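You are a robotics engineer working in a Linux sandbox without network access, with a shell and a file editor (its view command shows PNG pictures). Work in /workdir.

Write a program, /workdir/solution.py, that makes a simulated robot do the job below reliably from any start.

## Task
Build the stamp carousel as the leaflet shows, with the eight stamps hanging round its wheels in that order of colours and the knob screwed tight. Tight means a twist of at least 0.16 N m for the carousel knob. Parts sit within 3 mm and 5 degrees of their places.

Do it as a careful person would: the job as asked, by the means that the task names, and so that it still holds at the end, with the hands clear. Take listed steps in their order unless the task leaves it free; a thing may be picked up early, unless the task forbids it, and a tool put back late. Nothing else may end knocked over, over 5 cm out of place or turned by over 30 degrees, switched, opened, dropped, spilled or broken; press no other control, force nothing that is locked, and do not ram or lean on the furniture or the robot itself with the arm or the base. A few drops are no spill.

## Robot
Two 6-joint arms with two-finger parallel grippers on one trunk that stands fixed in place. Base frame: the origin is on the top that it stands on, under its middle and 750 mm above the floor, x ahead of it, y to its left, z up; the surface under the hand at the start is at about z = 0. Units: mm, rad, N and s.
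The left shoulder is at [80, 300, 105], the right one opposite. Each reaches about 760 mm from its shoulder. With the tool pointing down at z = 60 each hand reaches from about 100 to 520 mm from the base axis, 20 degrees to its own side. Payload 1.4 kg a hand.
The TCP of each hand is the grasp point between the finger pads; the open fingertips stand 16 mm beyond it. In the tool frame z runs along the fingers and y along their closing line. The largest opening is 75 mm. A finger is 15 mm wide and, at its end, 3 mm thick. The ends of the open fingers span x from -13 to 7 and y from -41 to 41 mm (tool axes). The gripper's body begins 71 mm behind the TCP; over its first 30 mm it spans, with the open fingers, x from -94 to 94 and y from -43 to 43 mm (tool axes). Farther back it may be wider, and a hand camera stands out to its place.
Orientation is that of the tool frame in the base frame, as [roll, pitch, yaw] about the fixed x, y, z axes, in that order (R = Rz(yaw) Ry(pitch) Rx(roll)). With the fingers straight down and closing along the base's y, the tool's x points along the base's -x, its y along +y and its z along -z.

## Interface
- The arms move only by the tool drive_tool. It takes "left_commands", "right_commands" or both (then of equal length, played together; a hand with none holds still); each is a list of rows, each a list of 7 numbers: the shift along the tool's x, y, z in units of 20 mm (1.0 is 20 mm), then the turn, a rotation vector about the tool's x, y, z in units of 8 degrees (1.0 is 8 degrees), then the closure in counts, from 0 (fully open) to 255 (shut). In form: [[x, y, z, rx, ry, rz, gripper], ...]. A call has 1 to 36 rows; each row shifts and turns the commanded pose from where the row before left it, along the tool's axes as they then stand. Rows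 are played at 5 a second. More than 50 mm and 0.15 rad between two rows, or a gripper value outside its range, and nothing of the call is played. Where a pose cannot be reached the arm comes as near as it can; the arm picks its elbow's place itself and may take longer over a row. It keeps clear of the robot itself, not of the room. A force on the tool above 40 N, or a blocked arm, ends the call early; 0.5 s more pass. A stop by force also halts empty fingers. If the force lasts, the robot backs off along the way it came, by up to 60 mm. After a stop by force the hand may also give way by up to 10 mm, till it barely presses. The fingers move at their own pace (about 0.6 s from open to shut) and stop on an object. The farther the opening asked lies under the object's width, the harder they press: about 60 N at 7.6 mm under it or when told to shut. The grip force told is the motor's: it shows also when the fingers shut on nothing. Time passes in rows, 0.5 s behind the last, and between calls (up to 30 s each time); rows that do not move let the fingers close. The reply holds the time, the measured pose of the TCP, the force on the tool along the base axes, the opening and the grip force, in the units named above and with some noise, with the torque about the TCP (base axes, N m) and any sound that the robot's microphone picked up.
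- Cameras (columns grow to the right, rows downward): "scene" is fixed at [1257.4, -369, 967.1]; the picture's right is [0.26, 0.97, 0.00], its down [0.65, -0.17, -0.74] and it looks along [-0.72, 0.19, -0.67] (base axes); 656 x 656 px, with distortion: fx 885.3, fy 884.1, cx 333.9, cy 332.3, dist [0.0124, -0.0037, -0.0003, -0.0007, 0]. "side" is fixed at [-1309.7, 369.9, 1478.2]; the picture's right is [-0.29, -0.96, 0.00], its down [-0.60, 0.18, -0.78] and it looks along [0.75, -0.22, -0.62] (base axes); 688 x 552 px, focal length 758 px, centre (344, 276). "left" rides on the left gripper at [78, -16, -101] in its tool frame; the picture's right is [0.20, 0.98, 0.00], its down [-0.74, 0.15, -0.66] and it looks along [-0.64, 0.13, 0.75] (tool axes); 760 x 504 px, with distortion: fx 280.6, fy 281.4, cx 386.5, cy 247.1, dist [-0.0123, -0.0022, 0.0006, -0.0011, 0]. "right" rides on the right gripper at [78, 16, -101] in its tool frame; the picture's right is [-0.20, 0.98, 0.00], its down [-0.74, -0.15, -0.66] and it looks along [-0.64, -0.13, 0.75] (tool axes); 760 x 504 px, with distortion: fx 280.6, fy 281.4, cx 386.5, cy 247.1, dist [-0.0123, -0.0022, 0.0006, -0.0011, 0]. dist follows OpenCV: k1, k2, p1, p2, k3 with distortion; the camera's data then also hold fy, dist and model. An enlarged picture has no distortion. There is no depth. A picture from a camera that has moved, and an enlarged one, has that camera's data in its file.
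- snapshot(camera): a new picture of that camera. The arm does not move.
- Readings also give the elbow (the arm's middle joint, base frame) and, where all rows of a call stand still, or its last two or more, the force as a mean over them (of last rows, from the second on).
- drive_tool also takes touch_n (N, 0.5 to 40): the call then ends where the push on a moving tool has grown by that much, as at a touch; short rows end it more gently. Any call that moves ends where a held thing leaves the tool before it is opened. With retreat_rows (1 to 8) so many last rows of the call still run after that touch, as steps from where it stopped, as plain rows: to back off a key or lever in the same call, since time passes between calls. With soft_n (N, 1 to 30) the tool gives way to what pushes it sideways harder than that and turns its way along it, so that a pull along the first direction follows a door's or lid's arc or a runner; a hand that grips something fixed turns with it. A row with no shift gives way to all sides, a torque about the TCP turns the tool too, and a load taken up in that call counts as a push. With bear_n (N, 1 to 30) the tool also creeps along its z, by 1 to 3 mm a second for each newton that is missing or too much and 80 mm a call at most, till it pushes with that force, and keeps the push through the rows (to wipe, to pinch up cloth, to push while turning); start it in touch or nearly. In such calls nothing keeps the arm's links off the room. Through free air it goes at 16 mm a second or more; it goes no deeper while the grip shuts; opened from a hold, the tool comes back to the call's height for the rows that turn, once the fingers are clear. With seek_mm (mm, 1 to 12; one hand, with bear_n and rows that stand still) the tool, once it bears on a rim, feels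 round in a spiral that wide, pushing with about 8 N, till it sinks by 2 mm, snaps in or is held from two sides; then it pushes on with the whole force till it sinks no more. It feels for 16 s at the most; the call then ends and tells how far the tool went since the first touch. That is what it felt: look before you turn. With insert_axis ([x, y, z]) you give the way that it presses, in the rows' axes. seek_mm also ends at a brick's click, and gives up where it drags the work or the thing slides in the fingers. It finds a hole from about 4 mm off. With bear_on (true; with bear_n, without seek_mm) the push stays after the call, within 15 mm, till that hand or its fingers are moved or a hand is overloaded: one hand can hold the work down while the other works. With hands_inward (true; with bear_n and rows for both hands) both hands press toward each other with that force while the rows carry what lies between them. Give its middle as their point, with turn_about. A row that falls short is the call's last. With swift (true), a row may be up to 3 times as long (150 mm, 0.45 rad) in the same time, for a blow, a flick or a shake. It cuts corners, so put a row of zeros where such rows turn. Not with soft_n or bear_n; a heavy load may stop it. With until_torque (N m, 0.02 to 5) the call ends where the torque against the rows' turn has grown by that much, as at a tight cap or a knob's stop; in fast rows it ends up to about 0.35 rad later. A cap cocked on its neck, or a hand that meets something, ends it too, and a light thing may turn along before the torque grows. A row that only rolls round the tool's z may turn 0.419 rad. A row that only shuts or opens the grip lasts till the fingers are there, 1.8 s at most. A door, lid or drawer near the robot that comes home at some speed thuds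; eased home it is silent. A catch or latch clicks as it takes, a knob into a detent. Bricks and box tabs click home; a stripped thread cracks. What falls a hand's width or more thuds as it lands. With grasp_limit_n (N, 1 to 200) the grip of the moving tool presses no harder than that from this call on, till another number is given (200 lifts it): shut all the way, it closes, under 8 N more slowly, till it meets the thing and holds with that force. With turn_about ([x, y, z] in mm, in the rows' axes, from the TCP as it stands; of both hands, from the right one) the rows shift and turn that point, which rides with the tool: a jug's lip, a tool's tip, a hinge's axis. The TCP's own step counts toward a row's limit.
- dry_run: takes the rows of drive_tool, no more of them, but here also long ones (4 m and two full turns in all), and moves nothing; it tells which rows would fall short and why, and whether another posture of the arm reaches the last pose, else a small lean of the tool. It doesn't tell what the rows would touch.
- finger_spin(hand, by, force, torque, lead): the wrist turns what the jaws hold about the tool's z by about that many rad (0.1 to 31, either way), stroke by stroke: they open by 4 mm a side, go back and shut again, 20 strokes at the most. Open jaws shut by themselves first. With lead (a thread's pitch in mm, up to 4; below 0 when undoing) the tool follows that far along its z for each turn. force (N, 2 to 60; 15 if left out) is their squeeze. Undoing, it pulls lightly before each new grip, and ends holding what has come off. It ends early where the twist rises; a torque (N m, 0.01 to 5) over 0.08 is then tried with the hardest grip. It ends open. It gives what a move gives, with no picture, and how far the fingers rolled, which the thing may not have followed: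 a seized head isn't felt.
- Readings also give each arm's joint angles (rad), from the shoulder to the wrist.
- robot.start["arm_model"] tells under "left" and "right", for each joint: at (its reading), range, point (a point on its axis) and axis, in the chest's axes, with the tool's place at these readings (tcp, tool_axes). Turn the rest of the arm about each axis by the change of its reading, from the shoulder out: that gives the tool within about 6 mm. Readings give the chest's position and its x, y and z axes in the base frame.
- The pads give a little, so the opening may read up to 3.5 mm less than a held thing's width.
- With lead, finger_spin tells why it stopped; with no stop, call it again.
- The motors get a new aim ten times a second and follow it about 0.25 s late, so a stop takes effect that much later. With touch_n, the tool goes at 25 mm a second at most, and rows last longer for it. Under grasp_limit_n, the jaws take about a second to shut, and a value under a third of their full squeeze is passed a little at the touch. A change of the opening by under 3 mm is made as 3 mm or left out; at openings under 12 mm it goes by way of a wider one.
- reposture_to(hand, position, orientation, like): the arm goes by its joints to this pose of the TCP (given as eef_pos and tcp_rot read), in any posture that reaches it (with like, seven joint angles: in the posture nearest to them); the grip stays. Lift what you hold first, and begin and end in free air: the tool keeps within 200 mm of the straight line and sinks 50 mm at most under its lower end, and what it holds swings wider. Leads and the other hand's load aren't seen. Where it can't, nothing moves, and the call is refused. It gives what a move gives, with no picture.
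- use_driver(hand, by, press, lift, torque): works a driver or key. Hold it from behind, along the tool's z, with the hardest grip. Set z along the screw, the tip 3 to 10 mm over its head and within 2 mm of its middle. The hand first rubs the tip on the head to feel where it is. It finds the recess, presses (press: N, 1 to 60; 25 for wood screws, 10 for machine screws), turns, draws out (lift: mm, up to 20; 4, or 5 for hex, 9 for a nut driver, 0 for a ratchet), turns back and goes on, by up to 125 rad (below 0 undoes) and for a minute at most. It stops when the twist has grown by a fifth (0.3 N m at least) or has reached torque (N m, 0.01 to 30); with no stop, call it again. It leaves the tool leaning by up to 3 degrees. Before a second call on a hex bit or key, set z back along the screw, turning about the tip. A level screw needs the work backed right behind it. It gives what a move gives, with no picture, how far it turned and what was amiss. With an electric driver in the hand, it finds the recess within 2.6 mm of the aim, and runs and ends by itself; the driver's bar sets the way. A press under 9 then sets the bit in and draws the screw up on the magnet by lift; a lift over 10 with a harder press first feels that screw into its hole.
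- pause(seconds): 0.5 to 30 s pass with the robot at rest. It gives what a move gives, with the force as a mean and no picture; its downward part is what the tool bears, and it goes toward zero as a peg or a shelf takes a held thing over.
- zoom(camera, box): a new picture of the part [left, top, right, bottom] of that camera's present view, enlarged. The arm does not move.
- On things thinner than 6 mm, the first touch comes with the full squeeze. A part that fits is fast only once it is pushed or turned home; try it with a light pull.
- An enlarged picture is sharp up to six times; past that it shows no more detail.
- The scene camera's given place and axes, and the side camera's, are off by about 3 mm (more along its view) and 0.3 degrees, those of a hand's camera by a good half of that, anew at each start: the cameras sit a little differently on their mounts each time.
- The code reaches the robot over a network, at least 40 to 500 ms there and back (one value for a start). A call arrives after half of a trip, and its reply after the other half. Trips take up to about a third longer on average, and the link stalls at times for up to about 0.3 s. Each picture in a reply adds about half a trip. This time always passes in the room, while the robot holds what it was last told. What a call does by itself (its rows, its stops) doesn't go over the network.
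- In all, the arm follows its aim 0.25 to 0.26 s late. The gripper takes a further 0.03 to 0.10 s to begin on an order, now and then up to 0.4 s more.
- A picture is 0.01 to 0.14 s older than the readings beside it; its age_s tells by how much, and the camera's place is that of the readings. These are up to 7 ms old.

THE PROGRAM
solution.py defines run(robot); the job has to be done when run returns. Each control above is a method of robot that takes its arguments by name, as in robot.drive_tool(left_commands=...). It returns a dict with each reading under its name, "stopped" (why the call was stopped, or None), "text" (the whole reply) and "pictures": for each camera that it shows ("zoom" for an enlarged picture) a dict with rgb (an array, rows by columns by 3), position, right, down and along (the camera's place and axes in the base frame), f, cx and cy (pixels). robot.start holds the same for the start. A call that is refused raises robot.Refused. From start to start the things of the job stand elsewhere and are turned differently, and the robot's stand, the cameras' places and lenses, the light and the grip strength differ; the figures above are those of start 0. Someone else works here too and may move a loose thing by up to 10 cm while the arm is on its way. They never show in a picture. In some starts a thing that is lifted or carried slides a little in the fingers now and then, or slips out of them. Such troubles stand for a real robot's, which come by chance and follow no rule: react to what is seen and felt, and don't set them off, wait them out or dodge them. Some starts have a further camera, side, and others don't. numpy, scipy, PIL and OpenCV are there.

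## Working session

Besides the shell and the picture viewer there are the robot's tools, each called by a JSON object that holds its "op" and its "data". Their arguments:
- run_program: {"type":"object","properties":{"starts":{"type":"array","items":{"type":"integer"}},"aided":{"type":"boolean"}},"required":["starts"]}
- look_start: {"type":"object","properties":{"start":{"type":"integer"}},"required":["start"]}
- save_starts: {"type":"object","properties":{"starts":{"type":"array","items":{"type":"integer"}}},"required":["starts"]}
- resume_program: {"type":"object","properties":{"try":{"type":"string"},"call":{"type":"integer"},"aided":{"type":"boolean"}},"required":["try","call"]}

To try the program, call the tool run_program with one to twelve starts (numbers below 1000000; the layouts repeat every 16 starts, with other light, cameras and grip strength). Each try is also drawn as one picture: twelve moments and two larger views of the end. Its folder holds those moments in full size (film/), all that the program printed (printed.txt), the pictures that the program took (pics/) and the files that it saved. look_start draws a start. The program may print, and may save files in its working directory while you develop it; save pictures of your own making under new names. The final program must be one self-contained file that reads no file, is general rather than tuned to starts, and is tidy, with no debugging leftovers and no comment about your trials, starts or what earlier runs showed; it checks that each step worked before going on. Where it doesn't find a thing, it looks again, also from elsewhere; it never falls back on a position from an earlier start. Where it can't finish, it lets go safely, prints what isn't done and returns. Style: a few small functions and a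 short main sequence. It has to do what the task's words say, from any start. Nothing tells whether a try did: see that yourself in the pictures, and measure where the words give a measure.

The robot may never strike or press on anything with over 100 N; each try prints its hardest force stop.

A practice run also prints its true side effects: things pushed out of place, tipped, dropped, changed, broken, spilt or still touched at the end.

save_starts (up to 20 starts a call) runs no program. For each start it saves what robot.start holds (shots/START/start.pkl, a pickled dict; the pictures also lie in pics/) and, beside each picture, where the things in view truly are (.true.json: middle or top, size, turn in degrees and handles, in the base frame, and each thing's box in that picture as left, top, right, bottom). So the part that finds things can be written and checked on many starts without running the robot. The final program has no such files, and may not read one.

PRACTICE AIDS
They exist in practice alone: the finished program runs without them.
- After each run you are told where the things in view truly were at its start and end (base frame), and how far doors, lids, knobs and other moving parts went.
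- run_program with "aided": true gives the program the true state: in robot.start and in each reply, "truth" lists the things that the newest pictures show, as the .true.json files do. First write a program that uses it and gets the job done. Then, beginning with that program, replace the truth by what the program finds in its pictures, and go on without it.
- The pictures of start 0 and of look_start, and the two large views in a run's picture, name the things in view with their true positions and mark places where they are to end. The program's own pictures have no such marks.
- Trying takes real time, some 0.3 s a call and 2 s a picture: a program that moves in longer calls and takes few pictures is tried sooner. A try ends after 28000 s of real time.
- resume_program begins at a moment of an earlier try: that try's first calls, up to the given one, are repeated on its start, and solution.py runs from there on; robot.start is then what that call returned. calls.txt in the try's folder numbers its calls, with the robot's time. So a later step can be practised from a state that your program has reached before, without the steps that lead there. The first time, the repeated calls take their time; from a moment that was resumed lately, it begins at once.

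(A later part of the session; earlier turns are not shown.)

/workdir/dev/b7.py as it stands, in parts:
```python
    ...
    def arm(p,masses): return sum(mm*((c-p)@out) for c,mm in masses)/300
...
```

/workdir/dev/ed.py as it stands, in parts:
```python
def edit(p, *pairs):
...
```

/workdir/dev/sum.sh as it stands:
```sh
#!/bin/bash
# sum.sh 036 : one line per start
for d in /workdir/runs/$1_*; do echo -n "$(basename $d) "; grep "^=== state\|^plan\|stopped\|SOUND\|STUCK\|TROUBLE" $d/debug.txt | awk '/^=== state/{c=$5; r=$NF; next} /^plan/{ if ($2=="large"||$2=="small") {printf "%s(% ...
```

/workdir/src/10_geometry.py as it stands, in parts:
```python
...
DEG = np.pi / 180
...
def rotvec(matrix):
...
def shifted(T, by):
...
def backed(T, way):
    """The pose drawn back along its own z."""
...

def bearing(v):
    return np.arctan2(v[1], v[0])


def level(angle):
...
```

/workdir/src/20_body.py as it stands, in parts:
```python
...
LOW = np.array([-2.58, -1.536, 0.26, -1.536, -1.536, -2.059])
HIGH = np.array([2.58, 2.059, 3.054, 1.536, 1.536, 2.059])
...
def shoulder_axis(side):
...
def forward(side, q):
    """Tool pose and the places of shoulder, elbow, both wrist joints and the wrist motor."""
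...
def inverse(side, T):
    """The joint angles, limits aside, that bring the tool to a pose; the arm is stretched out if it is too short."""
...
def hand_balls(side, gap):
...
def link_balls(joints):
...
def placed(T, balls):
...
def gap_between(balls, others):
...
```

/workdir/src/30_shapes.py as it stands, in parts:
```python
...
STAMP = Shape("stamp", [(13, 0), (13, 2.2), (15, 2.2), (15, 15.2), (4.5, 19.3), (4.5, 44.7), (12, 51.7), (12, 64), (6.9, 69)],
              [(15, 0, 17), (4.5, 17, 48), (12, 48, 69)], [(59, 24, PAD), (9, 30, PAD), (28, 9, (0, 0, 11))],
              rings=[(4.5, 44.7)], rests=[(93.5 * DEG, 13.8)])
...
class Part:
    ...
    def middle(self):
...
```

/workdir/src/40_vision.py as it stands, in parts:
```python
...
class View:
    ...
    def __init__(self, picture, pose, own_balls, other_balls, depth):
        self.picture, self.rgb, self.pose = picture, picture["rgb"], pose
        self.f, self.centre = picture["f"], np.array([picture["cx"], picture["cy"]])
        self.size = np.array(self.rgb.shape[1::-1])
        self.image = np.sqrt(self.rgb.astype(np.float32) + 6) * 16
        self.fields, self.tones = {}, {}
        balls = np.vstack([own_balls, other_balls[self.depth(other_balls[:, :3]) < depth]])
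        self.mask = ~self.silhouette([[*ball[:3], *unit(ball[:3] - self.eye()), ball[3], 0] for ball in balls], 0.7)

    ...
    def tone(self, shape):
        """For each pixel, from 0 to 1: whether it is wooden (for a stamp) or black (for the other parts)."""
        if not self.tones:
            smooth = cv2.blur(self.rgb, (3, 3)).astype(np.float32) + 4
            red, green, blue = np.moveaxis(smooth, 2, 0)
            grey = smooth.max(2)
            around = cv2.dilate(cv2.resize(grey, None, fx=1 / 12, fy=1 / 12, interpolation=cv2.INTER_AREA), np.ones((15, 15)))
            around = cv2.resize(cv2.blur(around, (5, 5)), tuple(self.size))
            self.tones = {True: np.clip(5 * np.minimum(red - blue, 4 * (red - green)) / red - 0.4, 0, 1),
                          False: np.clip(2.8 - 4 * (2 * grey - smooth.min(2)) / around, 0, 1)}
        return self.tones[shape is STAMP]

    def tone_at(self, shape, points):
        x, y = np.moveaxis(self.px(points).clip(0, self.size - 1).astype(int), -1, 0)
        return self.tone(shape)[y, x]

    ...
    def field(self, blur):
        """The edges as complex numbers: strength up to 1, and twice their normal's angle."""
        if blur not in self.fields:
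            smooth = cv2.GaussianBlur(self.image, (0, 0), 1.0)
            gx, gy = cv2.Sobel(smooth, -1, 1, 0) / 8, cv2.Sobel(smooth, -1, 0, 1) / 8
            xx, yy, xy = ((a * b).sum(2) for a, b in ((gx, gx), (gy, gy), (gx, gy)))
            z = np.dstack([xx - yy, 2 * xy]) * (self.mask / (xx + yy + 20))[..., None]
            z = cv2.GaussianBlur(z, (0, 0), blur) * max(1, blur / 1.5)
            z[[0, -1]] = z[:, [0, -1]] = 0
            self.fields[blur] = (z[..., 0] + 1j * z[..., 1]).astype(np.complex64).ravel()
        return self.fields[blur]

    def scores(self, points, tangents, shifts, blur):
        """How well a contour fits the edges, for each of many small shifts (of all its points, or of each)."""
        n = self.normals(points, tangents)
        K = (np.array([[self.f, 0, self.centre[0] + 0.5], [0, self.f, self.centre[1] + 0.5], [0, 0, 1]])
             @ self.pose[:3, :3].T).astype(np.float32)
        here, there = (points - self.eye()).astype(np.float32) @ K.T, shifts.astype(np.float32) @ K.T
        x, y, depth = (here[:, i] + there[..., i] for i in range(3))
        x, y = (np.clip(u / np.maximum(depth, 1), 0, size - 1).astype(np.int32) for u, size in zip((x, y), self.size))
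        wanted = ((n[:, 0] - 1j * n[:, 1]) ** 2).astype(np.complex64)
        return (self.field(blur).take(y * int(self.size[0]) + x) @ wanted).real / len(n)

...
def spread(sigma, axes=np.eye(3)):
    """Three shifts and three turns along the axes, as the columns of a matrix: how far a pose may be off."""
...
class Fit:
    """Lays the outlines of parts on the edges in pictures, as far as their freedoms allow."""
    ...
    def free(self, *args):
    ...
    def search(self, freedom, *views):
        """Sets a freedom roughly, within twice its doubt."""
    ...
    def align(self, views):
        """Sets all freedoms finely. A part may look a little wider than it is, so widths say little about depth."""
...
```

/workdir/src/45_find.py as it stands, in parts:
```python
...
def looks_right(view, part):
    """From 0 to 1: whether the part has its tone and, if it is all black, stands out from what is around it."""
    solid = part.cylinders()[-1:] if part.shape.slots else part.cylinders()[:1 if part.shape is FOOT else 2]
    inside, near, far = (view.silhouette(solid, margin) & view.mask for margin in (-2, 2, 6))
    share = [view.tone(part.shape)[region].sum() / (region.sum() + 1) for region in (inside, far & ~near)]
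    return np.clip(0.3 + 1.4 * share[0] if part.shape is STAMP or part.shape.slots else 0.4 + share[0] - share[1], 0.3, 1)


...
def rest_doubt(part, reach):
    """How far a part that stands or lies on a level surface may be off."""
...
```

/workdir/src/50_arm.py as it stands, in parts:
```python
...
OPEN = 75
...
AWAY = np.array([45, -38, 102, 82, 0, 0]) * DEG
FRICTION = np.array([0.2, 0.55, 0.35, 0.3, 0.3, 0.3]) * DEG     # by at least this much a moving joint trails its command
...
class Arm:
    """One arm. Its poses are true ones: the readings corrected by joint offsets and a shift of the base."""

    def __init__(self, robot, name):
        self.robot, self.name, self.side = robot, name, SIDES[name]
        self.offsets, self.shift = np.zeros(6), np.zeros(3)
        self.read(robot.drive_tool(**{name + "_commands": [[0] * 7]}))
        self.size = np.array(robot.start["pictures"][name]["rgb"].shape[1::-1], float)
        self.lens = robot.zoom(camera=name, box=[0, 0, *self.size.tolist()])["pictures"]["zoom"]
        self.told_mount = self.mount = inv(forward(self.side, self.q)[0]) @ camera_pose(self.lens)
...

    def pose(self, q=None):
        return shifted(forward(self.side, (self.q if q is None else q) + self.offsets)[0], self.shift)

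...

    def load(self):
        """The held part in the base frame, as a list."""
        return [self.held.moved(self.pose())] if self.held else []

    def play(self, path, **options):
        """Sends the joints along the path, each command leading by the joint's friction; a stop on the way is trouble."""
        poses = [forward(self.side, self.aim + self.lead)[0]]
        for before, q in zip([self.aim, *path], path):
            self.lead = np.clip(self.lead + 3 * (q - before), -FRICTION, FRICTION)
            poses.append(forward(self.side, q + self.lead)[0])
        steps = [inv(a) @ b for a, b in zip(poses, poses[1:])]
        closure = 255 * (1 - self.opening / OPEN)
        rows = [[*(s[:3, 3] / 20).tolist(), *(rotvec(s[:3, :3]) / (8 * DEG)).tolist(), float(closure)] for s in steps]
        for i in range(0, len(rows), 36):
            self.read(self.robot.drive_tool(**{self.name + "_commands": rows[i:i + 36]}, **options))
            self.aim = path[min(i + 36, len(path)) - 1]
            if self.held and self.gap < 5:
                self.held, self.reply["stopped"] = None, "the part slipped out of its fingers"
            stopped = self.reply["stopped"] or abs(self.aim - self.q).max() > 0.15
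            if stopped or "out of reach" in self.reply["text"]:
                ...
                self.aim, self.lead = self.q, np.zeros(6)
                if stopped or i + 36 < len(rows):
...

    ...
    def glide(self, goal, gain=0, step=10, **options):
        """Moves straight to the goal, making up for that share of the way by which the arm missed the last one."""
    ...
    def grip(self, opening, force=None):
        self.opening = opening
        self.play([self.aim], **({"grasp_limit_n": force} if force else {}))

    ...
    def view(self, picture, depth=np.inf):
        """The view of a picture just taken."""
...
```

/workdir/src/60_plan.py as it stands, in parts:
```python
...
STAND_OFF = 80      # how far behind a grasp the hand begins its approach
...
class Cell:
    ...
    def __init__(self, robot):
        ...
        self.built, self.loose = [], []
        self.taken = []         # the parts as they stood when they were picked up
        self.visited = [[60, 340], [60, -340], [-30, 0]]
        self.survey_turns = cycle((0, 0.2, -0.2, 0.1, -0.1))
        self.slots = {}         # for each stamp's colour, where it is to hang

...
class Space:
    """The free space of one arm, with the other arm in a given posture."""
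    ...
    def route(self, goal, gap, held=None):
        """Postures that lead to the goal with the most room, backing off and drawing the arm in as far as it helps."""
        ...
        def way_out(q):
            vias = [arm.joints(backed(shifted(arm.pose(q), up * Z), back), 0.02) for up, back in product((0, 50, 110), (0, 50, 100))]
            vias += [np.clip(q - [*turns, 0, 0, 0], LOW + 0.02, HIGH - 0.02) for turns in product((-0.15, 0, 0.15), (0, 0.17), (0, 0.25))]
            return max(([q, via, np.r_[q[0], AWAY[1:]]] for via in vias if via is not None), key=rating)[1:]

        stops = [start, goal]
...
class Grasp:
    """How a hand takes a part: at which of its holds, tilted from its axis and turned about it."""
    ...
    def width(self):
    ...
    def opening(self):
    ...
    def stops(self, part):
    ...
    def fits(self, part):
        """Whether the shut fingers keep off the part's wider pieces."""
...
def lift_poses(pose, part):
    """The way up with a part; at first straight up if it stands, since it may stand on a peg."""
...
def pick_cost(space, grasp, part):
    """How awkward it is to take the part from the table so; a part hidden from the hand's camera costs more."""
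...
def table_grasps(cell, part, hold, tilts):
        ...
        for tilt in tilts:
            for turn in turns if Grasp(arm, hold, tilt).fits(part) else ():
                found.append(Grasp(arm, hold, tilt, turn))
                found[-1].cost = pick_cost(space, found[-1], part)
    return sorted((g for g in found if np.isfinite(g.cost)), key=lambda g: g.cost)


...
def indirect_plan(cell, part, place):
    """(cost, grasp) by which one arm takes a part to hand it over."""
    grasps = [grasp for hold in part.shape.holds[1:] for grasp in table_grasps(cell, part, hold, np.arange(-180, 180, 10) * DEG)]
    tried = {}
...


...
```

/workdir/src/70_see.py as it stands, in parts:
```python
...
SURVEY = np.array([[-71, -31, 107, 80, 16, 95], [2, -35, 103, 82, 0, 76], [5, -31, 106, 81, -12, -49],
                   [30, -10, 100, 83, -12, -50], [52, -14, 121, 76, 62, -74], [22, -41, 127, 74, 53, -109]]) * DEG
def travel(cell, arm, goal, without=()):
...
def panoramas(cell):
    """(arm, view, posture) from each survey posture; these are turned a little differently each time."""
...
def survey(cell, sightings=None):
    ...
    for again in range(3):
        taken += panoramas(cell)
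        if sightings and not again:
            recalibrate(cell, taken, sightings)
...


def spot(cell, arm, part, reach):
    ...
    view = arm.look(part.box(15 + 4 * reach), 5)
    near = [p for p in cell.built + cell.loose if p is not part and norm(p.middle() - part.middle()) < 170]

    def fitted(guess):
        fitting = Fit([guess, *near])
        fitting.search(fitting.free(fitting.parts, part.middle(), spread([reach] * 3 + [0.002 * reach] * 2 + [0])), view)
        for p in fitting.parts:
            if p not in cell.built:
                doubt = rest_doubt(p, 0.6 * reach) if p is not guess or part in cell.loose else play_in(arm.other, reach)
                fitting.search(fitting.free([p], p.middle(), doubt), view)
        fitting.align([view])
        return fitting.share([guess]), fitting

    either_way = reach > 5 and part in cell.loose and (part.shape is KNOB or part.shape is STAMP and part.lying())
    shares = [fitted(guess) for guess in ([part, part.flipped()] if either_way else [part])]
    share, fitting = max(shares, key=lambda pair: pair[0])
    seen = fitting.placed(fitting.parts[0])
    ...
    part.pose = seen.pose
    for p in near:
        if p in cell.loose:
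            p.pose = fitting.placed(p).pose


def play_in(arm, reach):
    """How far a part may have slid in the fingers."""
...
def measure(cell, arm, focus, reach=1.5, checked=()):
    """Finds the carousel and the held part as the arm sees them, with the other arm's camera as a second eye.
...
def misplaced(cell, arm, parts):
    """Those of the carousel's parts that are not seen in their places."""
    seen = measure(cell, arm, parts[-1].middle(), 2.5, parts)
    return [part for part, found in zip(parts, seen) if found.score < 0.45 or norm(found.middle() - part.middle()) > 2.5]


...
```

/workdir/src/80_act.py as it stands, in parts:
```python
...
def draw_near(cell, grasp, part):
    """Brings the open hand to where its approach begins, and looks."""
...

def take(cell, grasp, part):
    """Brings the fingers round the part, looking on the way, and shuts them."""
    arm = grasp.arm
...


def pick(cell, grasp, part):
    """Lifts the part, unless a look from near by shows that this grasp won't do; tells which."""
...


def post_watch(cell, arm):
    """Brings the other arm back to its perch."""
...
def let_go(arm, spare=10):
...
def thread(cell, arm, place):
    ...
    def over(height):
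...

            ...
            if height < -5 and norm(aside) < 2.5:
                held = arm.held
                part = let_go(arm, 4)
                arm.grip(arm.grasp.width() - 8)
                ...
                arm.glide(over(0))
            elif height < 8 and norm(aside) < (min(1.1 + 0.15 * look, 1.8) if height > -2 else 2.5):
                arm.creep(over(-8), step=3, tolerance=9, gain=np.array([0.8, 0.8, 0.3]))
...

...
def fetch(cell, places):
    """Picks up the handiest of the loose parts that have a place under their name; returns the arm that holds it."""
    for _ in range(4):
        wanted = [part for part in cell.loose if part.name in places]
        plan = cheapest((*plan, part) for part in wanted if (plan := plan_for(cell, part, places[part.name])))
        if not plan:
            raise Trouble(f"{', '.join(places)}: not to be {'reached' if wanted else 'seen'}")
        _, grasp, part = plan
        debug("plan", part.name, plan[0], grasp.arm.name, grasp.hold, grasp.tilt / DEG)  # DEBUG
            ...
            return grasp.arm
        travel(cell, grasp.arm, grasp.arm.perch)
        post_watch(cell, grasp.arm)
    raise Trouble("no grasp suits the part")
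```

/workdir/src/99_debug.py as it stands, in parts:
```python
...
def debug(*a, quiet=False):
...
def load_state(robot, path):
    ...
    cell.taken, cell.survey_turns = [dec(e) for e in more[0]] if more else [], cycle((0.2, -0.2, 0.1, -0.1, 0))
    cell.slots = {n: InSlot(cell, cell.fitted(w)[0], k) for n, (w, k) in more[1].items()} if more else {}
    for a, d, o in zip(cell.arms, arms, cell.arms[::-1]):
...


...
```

```bash
cd /workdir && cat dev/ed.py && cp -r src /tmp/src_ctx6 && python3 - <<'EOF'
import sys; sys.path.insert(0,'dev')
from ed import edit
edit('src/50_arm.py',
('''    """One arm. Its poses are true ones: the readings corrected by joint offsets and a shift of the base."""''',
 '''    """One arm. Its poses are true ones: the readings corrected by joint offsets and a shift."""'''),
(('    def pose(self, q=None):','    def load(self):'),
'''    def model(self, q):
        """The true tool pose and joint places. The joints make the shift, except where the arm is nearly stretched."""
        told = forward(self.side, q)[0]
        turns = 100 * (inverse(self.side, shifted(told, self.shift / 100)) - inverse(self.side, told))
        share = 1 / (1 + norm(turns * [1, 3, 3, 3, 0, 0]) ** 4)
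        T, joints = forward(self.side, q + self.offsets + share * turns)
        return shifted(T, (1 - share) * self.shift), joints + (1 - share) * self.shift

    def pose(self, q=None):
        return self.model(self.q if q is None else q)[0]

    def allows(self, q, margin):
        """Whether the joints are within their limits, and the wrist is not over the arm's base."""
        return ((q > LOW + margin).all() and (q < HIGH - margin).all()
                and (forward(self.side, q)[1][3] - shoulder_axis(self.side)) @ level(q[0]) > 50 + 300 * margin)

    def joints(self, pose, margin=0.0):
        """The joint readings for a pose, or None where it is out of reach."""
        target = shifted(pose, -self.shift)
        q = inverse(self.side, target) - self.offsets
        if self.allows(q, margin - 0.1):
            q = inverse(self.side, target @ inv(self.pose(q)) @ pose) - self.offsets
        return q if self.allows(q, margin) else None

    def balls(self, q, gap):
        """The hand's balls, fingers first, then the links'."""
        T, joints = self.model(q)
        return np.vstack([placed(T, hand_balls(self.side, gap)), link_balls(joints)])

'''),
(('    def play(self, path, **options):','        for i in range(0, len(rows), 36):'),
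'''    def rows(self, path):
        """The commands that lead through the postures, from the first one on."""
        poses = [forward(self.side, q)[0] for q in path]
        steps = [inv(a) @ b for a, b in zip(poses, poses[1:])]
        closure = 255 * (1 - self.opening / OPEN)
        return [np.r_[step[:3, 3] / 20, rotvec(step[:3, :3]) / (8 * DEG), closure].tolist() for step in steps]

    def can_pass(self, stops):
        """Whether the robot's own check lets the arm go through these postures."""
        legs = [np.linspace(a, b, 36 // len(stops), endpoint=False) for a, b in zip([self.aim, *stops], stops)]
        rows = self.rows([*np.vstack(legs), stops[-1]])
        return "fall short" not in self.robot.dry_run(**{self.name + "_commands": rows})["text"]

    def play(self, path, **options):
        """Sends the joints along the path, each command leading by the joint's friction; a stop on the way is trouble."""
        commands = [self.aim + self.lead]
        for before, q in zip([self.aim, *path], path):
            self.lead = np.clip(self.lead + 3 * (q - before), -FRICTION, FRICTION)
            commands.append(q + self.lead)
        rows = self.rows(commands)
'''),
('self.play([self.aim], **(','self.play([self.aim] * 3, **('))
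EOF
sed -n 1,75p src/50_arm.py
```

```text
def edit(p, *pairs):
    p='/workdir/src/'+p; s=open(p).read()
    for a,b in pairs:
        if isinstance(a,tuple): i=s.index(a[0]); a=s[i:s.index(a[1],i+1) if a[1] else None]
        assert s.count(a)==1,(p,a[:60],s.count(a))
        s=s.replace(a,b)
    open(p,'w').write(s)
# ---------------------------------------------------------------- moving an arm

OPEN = 75
HOME = np.array([-35, -25, 95, 82, 0, 0]) * DEG
AWAY = np.array([45, -38, 102, 82, 0, 0]) * DEG
FRICTION = np.array([0.2, 0.55, 0.35, 0.3, 0.3, 0.3]) * DEG     # by at least this much a moving joint trails its command


def mirrored(q, side):
    return q * [side, 1, 1, 1, side, side]


class Arm:
    """One arm. Its poses are true ones: the readings corrected by joint offsets and a shift of the base."""

    def __init__(self, robot, name):
        self.robot, self.name, self.side = robot, name, SIDES[name]
        self.offsets, self.shift = np.zeros(6), np.zeros(3)
        self.read(robot.drive_tool(**{name + "_commands": [[0] * 7]}))
        self.size = np.array(robot.start["pictures"][name]["rgb"].shape[1::-1], float)
        self.lens = robot.zoom(camera=name, box=[0, 0, *self.size.tolist()])["pictures"]["zoom"]
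        self.told_mount = self.mount = inv(forward(self.side, self.q)[0]) @ camera_pose(self.lens)
        self.aim, self.lead, self.goal, self.opening = self.q, np.zeros(6), self.pose(), OPEN
        self.perch = mirrored(HOME, self.side)      # where it waits and watches
        self.away = mirrored(AWAY, self.side)       # where it is least in the other arm's way
        self.held = self.grasp = None               # the part in the fingers, with its pose in the tool frame

    def read(self, reply):
        roll, pitch, yaw = reply[self.name + "_tcp_rot"]
        self.q = inverse(self.side, frame(rot(yaw * Z) @ rot(pitch * Y) @ rot(roll * X), reply[self.name + "_eef_pos"]))
        self.gap, self.reply = reply[self.name + "_finger_gap"], reply

    def pose(self, q=None):
        return shifted(forward(self.side, (self.q if q is None else q) + self.offsets)[0], self.shift)

    def joints(self, pose, margin=0.0):
        """The joint readings for a pose, or None where it is out of reach or the wrist is over the arm's base."""
        knuckle = apply(pose, -WRIST_TO_TCP) - self.shift - shoulder_axis(self.side)
        q = inverse(self.side, shifted(pose, -self.shift)) - self.offsets
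        if (q > LOW + margin).all() and (q < HIGH - margin).all() and norm(knuckle[:2]) > 50 + 300 * margin:
            return q

    def balls(self, q, gap):
        """The hand's balls, fingers first, then the links'."""
        T, joints = forward(self.side, q + self.offsets)
        return np.vstack([placed(T, hand_balls(self.side, gap)), link_balls(joints)]) + [*self.shift, 0]

    def load(self):
        """The held part in the base frame, as a list."""
        return [self.held.moved(self.pose())] if self.held else []

    def play(self, path, **options):
        """Sends the joints along the path, each command leading by the joint's friction; a stop on the way is trouble."""
        poses = [forward(self.side, self.aim + self.lead)[0]]
        for before, q in zip([self.aim, *path], path):
            self.lead = np.clip(self.lead + 3 * (q - before), -FRICTION, FRICTION)
            poses.append(forward(self.side, q + self.lead)[0])
        steps = [inv(a) @ b for a, b in zip(poses, poses[1:])]
        closure = 255 * (1 - self.opening / OPEN)
        rows = [[*(s[:3, 3] / 20).tolist(), *(rotvec(s[:3, :3]) / (8 * DEG)).tolist(), float(closure)] for s in steps]
        for i in range(0, len(rows), 36):
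            self.read(self.robot.drive_tool(**{self.name + "_commands": rows[i:i + 36]}, **options))
            self.aim = path[min(i + 36, len(path)) - 1]
            if self.held and self.gap < 5:
                self.held, self.reply["stopped"] = None, "the part slipped out of its fingers"
            stopped = self.reply["stopped"] or abs(self.aim - self.q).max() > 0.15
            if stopped or "out of reach" in self.reply["text"]:
                debug("stopped", self.name, (self.aim - self.q) / DEG, [l for l in self.reply["text"].splitlines() if not l.startswith(("left_", "right_", "chest"))])  # DEBUG
                self.aim, self.lead = self.q, np.zeros(6)
                if stopped or i + 36 < len(rows):
                    self.goal = self.pose()
                    raise Trouble(f"the {self.name} arm was stopped: {self.reply['stopped'] or 'it fell short'}")

    def swing(self, *stops):
        """Moves by the joints through the given postures."""Traceback (most recent call last):
  File "<stdin>", line 3, in <module>
  File "/workdir/dev/ed.py", line 2, in edit
    p='/workdir/src/'+p; s=open(p).read()
                           ~~~~^^^
FileNotFoundError: [Errno 2] No such file or directory: '/workdir/src/src/50_arm.py'
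```

```bash
cd /workdir && python3 - <<'EOF'
import sys; sys.path.insert(0,'dev')
from ed import edit
edit('50_arm.py',
('''    """One arm. Its poses are true ones: the readings corrected by joint offsets and a shift of the base."""''',
 '''    """One arm. Its poses are true ones: the readings corrected by joint offsets and a shift."""'''),
(('    def pose(self, q=None):','    def load(self):'),
'''    def model(self, q):
        """The true tool pose and joint places. The joints make the shift, except where the arm is nearly stretched."""
        told = forward(self.side, q)[0]
        turns = 100 * (inverse(self.side, shifted(told, self.shift / 100)) - inverse(self.side, told))
        share = 1 / (1 + norm(turns * [1, 3, 3, 3, 0, 0]) ** 4)
        T, joints = forward(self.side, q + self.offsets + share * turns)
        return shifted(T, (1 - share) * self.shift), joints + (1 - share) * self.shift

    def pose(self, q=None):
        return self.model(self.q if q is None else q)[0]

    def allows(self, q, margin):
        """Whether the joints are within their limits, and the wrist is not over the arm's base."""
        return ((q > LOW + margin).all() and (q < HIGH - margin).all()
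                and (forward(self.side, q)[1][3] - shoulder_axis(self.side)) @ level(q[0]) > 50 + 300 * margin)

    def joints(self, pose, margin=0.0):
        """The joint readings for a pose, or None where it is out of reach."""
        target = shifted(pose, -self.shift)
        q = inverse(self.side, target) - self.offsets
        if self.allows(q, margin - 0.1):
            q = inverse(self.side, target @ inv(self.pose(q)) @ pose) - self.offsets
        return q if self.allows(q, margin) else None

    def balls(self, q, gap):
        """The hand's balls, fingers first, then the links'."""
        T, joints = self.model(q)
        return np.vstack([placed(T, hand_balls(self.side, gap)), link_balls(joints)])

'''),
(('    def play(self, path, **options):','        for i in range(0, len(rows), 36):'),
'''    def rows(self, path):
        """The commands that lead through the postures, from the first one on."""
        poses = [forward(self.side, q)[0] for q in path]
        steps = [inv(a) @ b for a, b in zip(poses, poses[1:])]
        closure = 255 * (1 - self.opening / OPEN)
        return [np.r_[step[:3, 3] / 20, rotvec(step[:3, :3]) / (8 * DEG), closure].tolist() for step in steps]

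    def can_pass(self, stops):
        """Whether the robot's own check lets the arm go through these postures."""
        legs = [np.linspace(a, b, 36 // len(stops), endpoint=False) for a, b in zip([self.aim, *stops], stops)]
        rows = self.rows([*np.vstack(legs), stops[-1]])
        return "fall short" not in self.robot.dry_run(**{self.name + "_commands": rows})["text"]

    def play(self, path, **options):
        """Sends the joints along the path, each command leading by the joint's friction; a stop on the way is trouble."""
        commands = [self.aim + self.lead]
        for before, q in zip([self.aim, *path], path):
            self.lead = np.clip(self.lead + 3 * (q - before), -FRICTION, FRICTION)
            commands.append(q + self.lead)
        rows = self.rows(commands)
'''),
('self.play([self.aim], **(','self.play([self.aim] * 3, **('))
EOF
cd dev && cat > b11.py <<'EOF'
from b7 import *
import time
cell=load_state(None,f'../runs/036_start44/state_01.pkl'); a=cell.arms[0]
rng=np.random.default_rng(0); E=[]; t=time.time()
while len(E)<1500:
    q=rng.uniform([-1.5,-1,.3,-.5,-1.2,-2],[1.5,1.2,2.8,1.5,1.2,2])
    if not a.allows(q,.02): continue
    T=a.pose(q); q2=a.joints(T,-.04)
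    r=(forward(1,q)[1][3]-shoulder_axis(1))@level(q[0])
    E.append((r,q[2]/DEG,*( (np.nan,np.nan) if q2 is None else (norm((a.pose(q2)-T)[:3,3]),norm(rotvec(a.pose(q2)[:3,:3].T@T[:3,:3]))/DEG))))
E=np.array(E); print(time.time()-t)
for lo,hi in ((56,80),(80,120),(120,200),(200,700)):
    m=(E[:,0]>=lo)&(E[:,0]<hi)&(E[:,1]>35); print(lo,hi,m.sum(),np.isnan(E[m,2]).sum(),np.nanpercentile(E[m,2],[50,90,100]),np.nanpercentile(E[m,3],[50,90,100]))
for lo,hi in ((15,20),(20,25),(25,35)):
    m=(E[:,1]>=lo)&(E[:,1]<hi); print('elbow',lo,hi,m.sum(),np.isnan(E[m,2]).sum(),np.nanpercentile(E[m,2],[50,90,100]),np.nanpercentile(E[m,3],[50,90,100]))
EOF
python3 b11.py
```

```text
2.0905165672302246
56 80 44 0 [0.19 1.35 2.45] [0.07 0.41 0.69]
80 120 107 0 [0.14 0.57 2.39] [0.04 0.14 0.83]
120 200 303 0 [0.04 0.2  0.83] [0.01 0.05 0.24]
200 700 906 0 [0.01 0.04 0.88] [0.   0.01 0.25]
elbow 15 20 20 0 [0.1  0.3  3.63] [0.   0.02 0.08]
elbow 20 25 39 0 [0.03 0.52 1.42] [0.   0.06 0.21]
elbow 25 35 81 0 [0.09 0.29 2.43] [0.01 0.05 0.39]
```

```bash
cd /workdir && python3 - <<'EOF'
import sys; sys.path.insert(0,'dev')
from ed import edit
edit('50_arm.py',
(('        q = inverse(self.side, target) - self.offsets\n        if self.allows','        return q if self.allows(q, margin)'),
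'''        for _ in range(4):
            q = inverse(self.side, target) - self.offsets
            if not self.allows(q, margin - 0.1) or norm((reached := self.pose(q)) - pose) < 0.1:
                break
            target = target @ inv(reached) @ pose
'''))
edit('40_vision.py',
('''        self.picture, self.rgb, self.pose = picture, picture["rgb"], pose''','''        self.rgb, self.pose = picture["rgb"], pose'''),
('''            self.tones = {True: np.clip(5 * np.minimum(red - blue, 4 * (red - green)) / red - 0.4, 0, 1),
                          False: np.clip(2.8 - 4 * (2 * grey - smooth.min(2)) / around, 0, 1)}
        return self.tones[shape is STAMP]
''','''            wooden = 5 * np.minimum(red - blue, 4 * (red - green)) / red - 0.4
            black = 2.8 - 4 * (2 * grey - smooth.min(2)) / around
            self.tones = [tone.clip(0, 1).astype(np.float16) for tone in (black, wooden)]
        return self.tones[shape is STAMP]
'''),
('self.fields, self.tones = {}, {}','self.fields, self.tones = {}, []'),
('''        """The edges as complex numbers: strength up to 1, and twice their normal's angle."""''',
 '''        """The edges as pairs of bytes: vectors of a strength up to 100, at twice their normal's angle."""'''),
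('''            self.fields[blur] = (z[..., 0] + 1j * z[..., 1]).astype(np.complex64).ravel()''',
 '''            self.fields[blur] = np.rint(100 * z).clip(-127, 127).astype(np.int8).view(np.int16).ravel()'''),
('''        wanted = ((n[:, 0] - 1j * n[:, 1]) ** 2).astype(np.complex64)
        return (self.field(blur).take(y * int(self.size[0]) + x) @ wanted).real / len(n)''',
'''        wanted = np.c_[n[:, 0] ** 2 - n[:, 1] ** 2, 2 * n[:, 0] * n[:, 1]].astype(np.float32).ravel()
        return self.field(blur).take(y * int(self.size[0]) + x).view(np.int8) @ wanted / (100 * len(n))'''))
edit('45_find.py',
('''    share = [view.tone(part.shape)[region].sum() / (region.sum() + 1) for region in (inside, far & ~near)]''',
 '''    share = [view.tone(part.shape)[region].sum(dtype=float) / (region.sum() + 1) for region in (inside, far & ~near)]'''))
edit('40_vision.py',('return self.tone(shape)[y, x]','return self.tone(shape)[y, x].astype(np.float32)'))
EOF
grep -n "\.picture" src/*.py dev/off.py; cd dev; python3 b11.py; ls; cat sv.py | head -30
```

```text
2.7164037227630615
56 80 44 0 [0.04 0.08 0.11] [0.01 0.03 0.06]
80 120 107 0 [0.02 0.07 0.23] [0.   0.03 0.07]
120 200 303 0 [0.02 0.07 0.1 ] [0.01 0.02 0.06]
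200 700 906 0 [0.01 0.04 0.1 ] [0.   0.01 0.04]
elbow 15 20 20 0 [0.05 0.1  3.67] [0.   0.01 0.02]
elbow 20 25 39 0 [0.03 0.09 1.32] [0.   0.01 0.2 ]
elbow 25 35 81 0 [0.03 0.09 0.1 ] [0.   0.01 0.02]
__pycache__
b1.py
b10.py
b11.py
b2.py
b3.py
b4.py
b5.py
b6.py
b7.py
b8.py
b9.py
base.py
c1.py
c2.py
c3.py
cams.pkl
collect.py
corr30.pkl
corr44.pkl
dbg
e1.py
e2.py
ed.py
f1.py
far.py
far_left.pkl
far_right.pkl
feet.pkl
feet2.pkl
g1.py
g2.py
k0.py
k1.py
k2.py
k3.py
k4.py
k5.py
k6.py
k7.py
k8.py
k9.py
kin.py
lim.py
m1.py
main1.py
mont.py
off.py
p1.py
p10.py
p11.py
p2.py
p3.py
p4.py
p5.py
p6.py
p7.py
p8.py
p9.py
r_knob.py
sum.sh
sv.py
t1.py
t10.py
t11.py
t12.py
t13.py
t14.py
t15.py
t2.py
t3.py
t4.py
t5.py
t6.py
t7.py
t8.py
t9.py
v0.py
vis.py
# choose survey postures (left arm; right is mirrored)
import sys,glob
for f in sorted(glob.glob('/workdir/src/[12]*.py')): exec(open(f).read())
np.set_printoptions(precision=2,suppress=True,linewidth=160)
rng=np.random.default_rng(int(sys.argv[1]))
G=np.array([(x,y,30) for x in range(-20,790,30) for y in range(-540,550,30)],float)
G=G[(np.hypot(G[:,0]-60,abs(G[:,1])-300)<690)&(gaps_to(np.c_[G,0*G[:,0]],STANDS).min(1)>10)]
Wt=np.where((G[:,0]<520)|(abs(G[:,1])>120),1,.4)*np.where(abs(G[:,1])<440,1,.6)
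def cam(side,T): return T@frame(np.array([[.2*side,.98,0],[-.74,.15*side,-.66],[-.64,.13*side,.75]]).T,[78,-16*side,-101])
def px(C,P):
    Q=(P-C[:3,3])@C[:3,:3]; return 275*Q[:,:2]/np.maximum(Q[:,2:],1)+[384,248],Q[:,2]
F=np.array([(x,y,0) for x in (270,330,390) for y in (-120,-40,40,120,190)],float)
def cover(side,q):
    T,J=forward(side,q); C=cam(side,T); e=C[:3,3]
    occ=np.vstack([link_balls(J),[[60,y,z,50] for y in(300,-300) for z in (40,100,160,220,280)],[[0,0,z,45 if z<100 else 28] for z in range(20,500,30)],placed(T,hand_balls(side,75))[::2]])
    def vis(P,m):
        U,d=px(C,P); ok=(U[:,0]>m)&(U[:,0]<760-m)&(U[:,1]>m)&(U[:,1]<252-m)&(d>50)
        r=unit(P-e); D=norm(P-e,axis=1); t=r@(occ[:,:3]-e).T
        hid=((((occ[:,:3]-e)**2).sum(1)-t*t<(occ[:,3]+t*.04)**2)&(t>0)&(t<D[:,None])).any(1)
        return ok&~hid,r,D
    ok,r,D=vis(G,28)
    fo=np.all([vis(F+o,20)[0] for o in ([60,0,0],[-60,0,0],[0,60,0],[0,-60,0],[0,0,182],[0,0,0])],0)
    return ok*np.clip((760-D)/300,0,1)*np.clip((-r[:,2]-.35)/.25,0,1)*np.clip((1.0+r[:,2])/.08,.5,1),fo
cands=[]
import time; t0=time.time(); why=np.zeros(3)
while len(cands)<3000 and time.time()-t0<120:
    q=rng.uniform(LOW+.08,HIGH-.08); q[0]=rng.uniform(-2.2,2.2); q[1]=rng.uniform(-.8,.4); q[2]=rng.uniform(1.1,2.3); q[3]=rng.uniform(1.2,1.47)
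    T,J=forward(1,q); B=np.vstack([placed(T,hand_balls(1,75)),link_balls(J)[2:]])
    lo=B[:,2]-B[:,3]
    if lo.min()<140 or ((lo<230)&(B[:,0]+B[:,3]>235)&(B[:,1]-B[:,3]<230)).any() or ((B[:,0]+B[:,3]>370)&(lo<340)).any() or (B[:,1]-B[:,3]).min()<50 or (B[:,0]-B[:,3]).min()<-190 or (B[:,1]+B[:,3]).max()>620: continue
```

```bash
cd /workdir && python3 - <<'EOF'
import sys; sys.path.insert(0,'dev')
from ed import edit
edit('70_see.py',
('''        taken += panoramas(cell)
''','''        taken = taken[-2 * len(SURVEY):] + panoramas(cell)
'''),
(('    near = [p for p in cell.built + cell.loose if p is not part','    either_way'),
'''    near = [p for p in cell.built + cell.loose if p is not part and norm(p.middle() - part.middle()) < 170]
    on_table = part in cell.loose
    neighbours = [p for p in near if on_table and p in cell.loose]

    def fitted(guess):
        fitting = Fit([guess, *near])
        together = fitting.free([guess, *neighbours], part.middle(), spread([reach] * 3 + [0.002 * reach] * 2 + [0]))
        fitting.search(together, view)
        for p in together.parts:
            doubt = rest_doubt(p, 0.6 * reach) if on_table else play_in(arm.other, reach)
            fitting.search(fitting.free([p], p.middle(), doubt), view)
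        fitting.align([view])
        return fitting.share([guess]), fitting

'''),
('reach > 5 and part in cell.loose and (','reach > 5 and on_table and ('),
('''    for p in near:
        if p in cell.loose:
            p.pose = fitting.placed(p).pose
''','''    for p in neighbours:
        p.pose = fitting.placed(p).pose
'''),
('''    seen = measure(cell, arm, parts[-1].middle(), 2.5, parts)''','''    seen = measure(cell, arm, cell.built[-1].middle(), 2.5, parts)'''))
edit('60_plan.py',
('''        self.taken = []         # the parts as they stood when they were picked up
''','''        self.taken = []         # the parts as they stood when they were picked up
        self.refused = []       # the tool poses of grasps that did not suit
'''),
('''            vias += [np.clip(q - [*turns, 0, 0, 0], LOW + 0.02, HIGH - 0.02) for turns in product((-0.15, 0, 0.15), (0, 0.17), (0, 0.25))]
            return max(([q, via, np.r_[q[0], AWAY[1:]]] for via in vias if via is not None), key=rating)[1:]
''','''            vias += [q - [*turns, 0, 0, 0] for turns in product((-0.15, 0, 0.15), (0, 0.17), (0, 0.25))]
            vias = [q] + [via for via in vias if via is not None and arm.allows(via, 0)]
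            return max(([q, via, np.r_[q[0], AWAY[1:]]] for via in vias), key=rating)[1:]
'''),
('''            for turn in turns if Grasp(arm, hold, tilt).fits(part) else ():
                found.append(Grasp(arm, hold, tilt, turn))
                found[-1].cost = pick_cost(space, found[-1], part)
''','''            for turn in turns if Grasp(arm, hold, tilt).fits(part) else ():
                grasp = Grasp(arm, hold, tilt, turn)
                if not any(alike(grasp.pose(part), pose) for pose in cell.refused):
                    found.append(replace(grasp, cost=pick_cost(space, grasp, part)))
'''),
('np.arange(-180, 180, 10) * DEG)]','np.arange(-180, 180, 5) * DEG)]'))
edit('10_geometry.py',('def bearing(v):','''def alike(A, B):
    return norm((A - B)[:3, 3]) < 12 and norm((A - B)[:3, :3]) < 0.1


def bearing(v):'''))
edit('80_act.py',
(('def pick(cell, grasp, part):','    take(cell, grasp, part)\n    cell.loose'),
'''def can_take(cell, grasp, part):
    """Whether the robot's own check lets the arm go to the part and lift it."""
    arm, pose = grasp.arm, grasp.pose(part)
    stops = [arm.joints(p, -0.02) for p in (backed(pose, STAND_OFF), backed(pose, -3), lift_poses(pose, part)[-1])]
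    return all(q is not None for q in stops) and arm.can_pass(Space(cell, arm).route(stops[0], grasp.opening()) + stops[1:])


def pick(cell, grasp, part):
    """Lifts the part, unless it turns out on the way that this grasp won't do; tells which."""
    arm, other = grasp.arm, grasp.arm.other
    if min(gap_between(arm.balls(arm.joints(pose), OPEN), other.balls(other.q, OPEN)) for pose, _, _ in grasp.stops(part)) < 70:
        travel(cell, other, other.away)
    if not can_take(cell, grasp, part):
        return False
    axis = part.pose[:3, 2]
    draw_near(cell, grasp, part)
    if (axis @ part.pose[:3, 2] < 0.9 or pick_cost(Space(cell, arm, [part]), grasp, part) > grasp.cost + 20
            or not can_take(cell, grasp, part)):
        return False
'''),
(('                held = arm.held\n                part = let_go','            elif height < 8'),
'''                held, part = arm.held, let_go(arm, 4)
                arm.grip(0)
                if arm.gap < arm.grasp.width() - 5:
                    break
                debug("STUCK on the rod", arm.gap)  # DEBUG
                arm.held = held
                arm.glide(over(0))
'''),
(('    for _ in range(4):\n        wanted','        wanted ='),'    cell.refused = []\n    for _ in range(12):\n'),
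('''        travel(cell, grasp.arm, grasp.arm.perch)
        post_watch(cell, grasp.arm)
    raise''','''        debug("REFUSED")  # DEBUG
        cell.refused.append(grasp.pose(part))
        travel(cell, grasp.arm, grasp.arm.perch)
        post_watch(cell, grasp.arm)
    raise'''))
edit('99_debug.py',('    cell.slots = {n: InSlot','    cell.refused = []\n    cell.slots = {n: InSlot'))
EOF
cat dev/p1.py dev/p2.py; grep -n "REFUSED\|STUCK" dev/sum.sh
```

```text
from off import *
import off
st=pickle.load(open('../shots/0/start.pkl','rb'))
def mk(s):
    c=Cell(Fake(st)); P=layout(s); c.built=[p for p in P if p.shape is FOOT]; c.loose=[p for p in P if p.shape is not FOOT]; c.note_places()
    for a in c.arms: a.perch=a.q=a.aim=perch_for(a,c.built[0])
    return c
def show(p): return 'NONE' if p is None else f"{p[1].arm.name[0]}{p[1].tilt/DEG:.0f}:{p[1].cost:.0f}+{p[0]-p[1].cost:.0f}"
if __name__=='__main__':
  for s in range(int(sys.argv[1]),16,2):
    c=mk(s); t=time.time(); out=f"{s} "+str([(a.perch/DEG).round().astype(int).tolist()[:4] for a in c.arms])
    for sh,h in ((TUBE,16),(LARGE_WHEEL,71),(TUBE,93),(SMALL_WHEEL,148),(KNOB,178)):
        pl=OnRod(c,h); opts=[(direct_plan(c,p,pl),p) for p in c.loose if p.shape is sh]
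        out+=' | '+' '.join(show(o) for o,p in opts)
        p=min(opts,key=lambda o:o[0][0] if o[0] else 1e9)[1]; c.loose.remove(p); p.pose=pl.seat(); c.built.append(p)
        if sh is SMALL_WHEEL: c.loose=[p for p in c.loose if p.shape is not STAMP]
    print(out,round(time.time()-t),flush=True)
from p1 import *
for s in map(int,sys.argv[1:]):
    c=mk(s); t=time.time(); out=f"{s}"
    for base, wheel, names in ((18, LARGE_WHEEL, ("red", "blue", "green", "yellow", "black")), (95, SMALL_WHEEL, ("orange", "white", "purple")),(172,KNOB,())):
        def do(jobs):
            global out
            plan = cheapest((*plan, part, place) for part, place in jobs if (plan := plan_for(c, part, place)))
            if not plan: out+=' NONE'+str([(p.name,p.middle()[:2].round().tolist()) for p,_ in jobs]); plan=(0,None,*jobs[0])
            else: out+=f" {plan[2].name[:3]}{'' if plan[1].hold==plan[2].shape.holds[0] else '*%d'%plan[1].hold[0]}:"+show(plan)
            _,g,p,pl=plan; c.loose.remove(p); p.pose=pl.seat(); c.built.append(p)
        for shape, height in ((TUBE, base), (wheel, base + 55)) if names else ((KNOB,172),):
            do([(p, OnRod(c, height)) for p in c.loose if p.shape is shape])
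        if names:
            slots = slots_for(c, c.built[-1], names)
            for _ in names: do([(p, slots[p.name]) for p in c.loose if p.name in slots])
    print(out,round(time.time()-t),flush=True)
3:for d in /workdir/runs/$1_*; do echo -n "$(basename $d) "; grep "^=== state\|^plan\|stopped\|SOUND\|STUCK\|TROUBLE" $d/debug.txt | awk '/^=== state/{c=$5; r=$NF; next} /^plan/{ if ($2=="large"||$2=="small") {printf "%s(%s) ",$2,substr($5,1,1)} else {printf "%s%s(%s) ",$2,(($5=="(59,"||$5=="(45,"||$5=="(16,")?"":"*"),substr($4,1,1)}; next} {printf "[%s] ", substr($0,1,110)} END{print "calls",c,"real",r}'; done
```

```bash
cd /workdir; wc -l src/*.py; ls runs | tail -20; free -m
```

```text
   92 src/10_geometry.py
   96 src/20_body.py
  159 src/30_shapes.py
  235 src/40_vision.py
  152 src/45_find.py
  176 src/50_arm.py
   29 src/55_calibrate.py
  295 src/60_plan.py
  236 src/70_see.py
  193 src/80_act.py
  108 src/85_knob.py
  115 src/90_main.py
   78 src/99_debug.py
 1964 total
035_start0
035_start2
035_start6
035_start7
036_start16
036_start17
036_start21
036_start22
036_start23
036_start24
036_start26
036_start27
036_start3
036_start30
036_start31
036_start44
037_start26
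037_start44
038_start44
039_start26
               total        used        free      shared  buff/cache   available
Mem:            3984         345        3468          13         400        3639
Swap:              0           0           0
```

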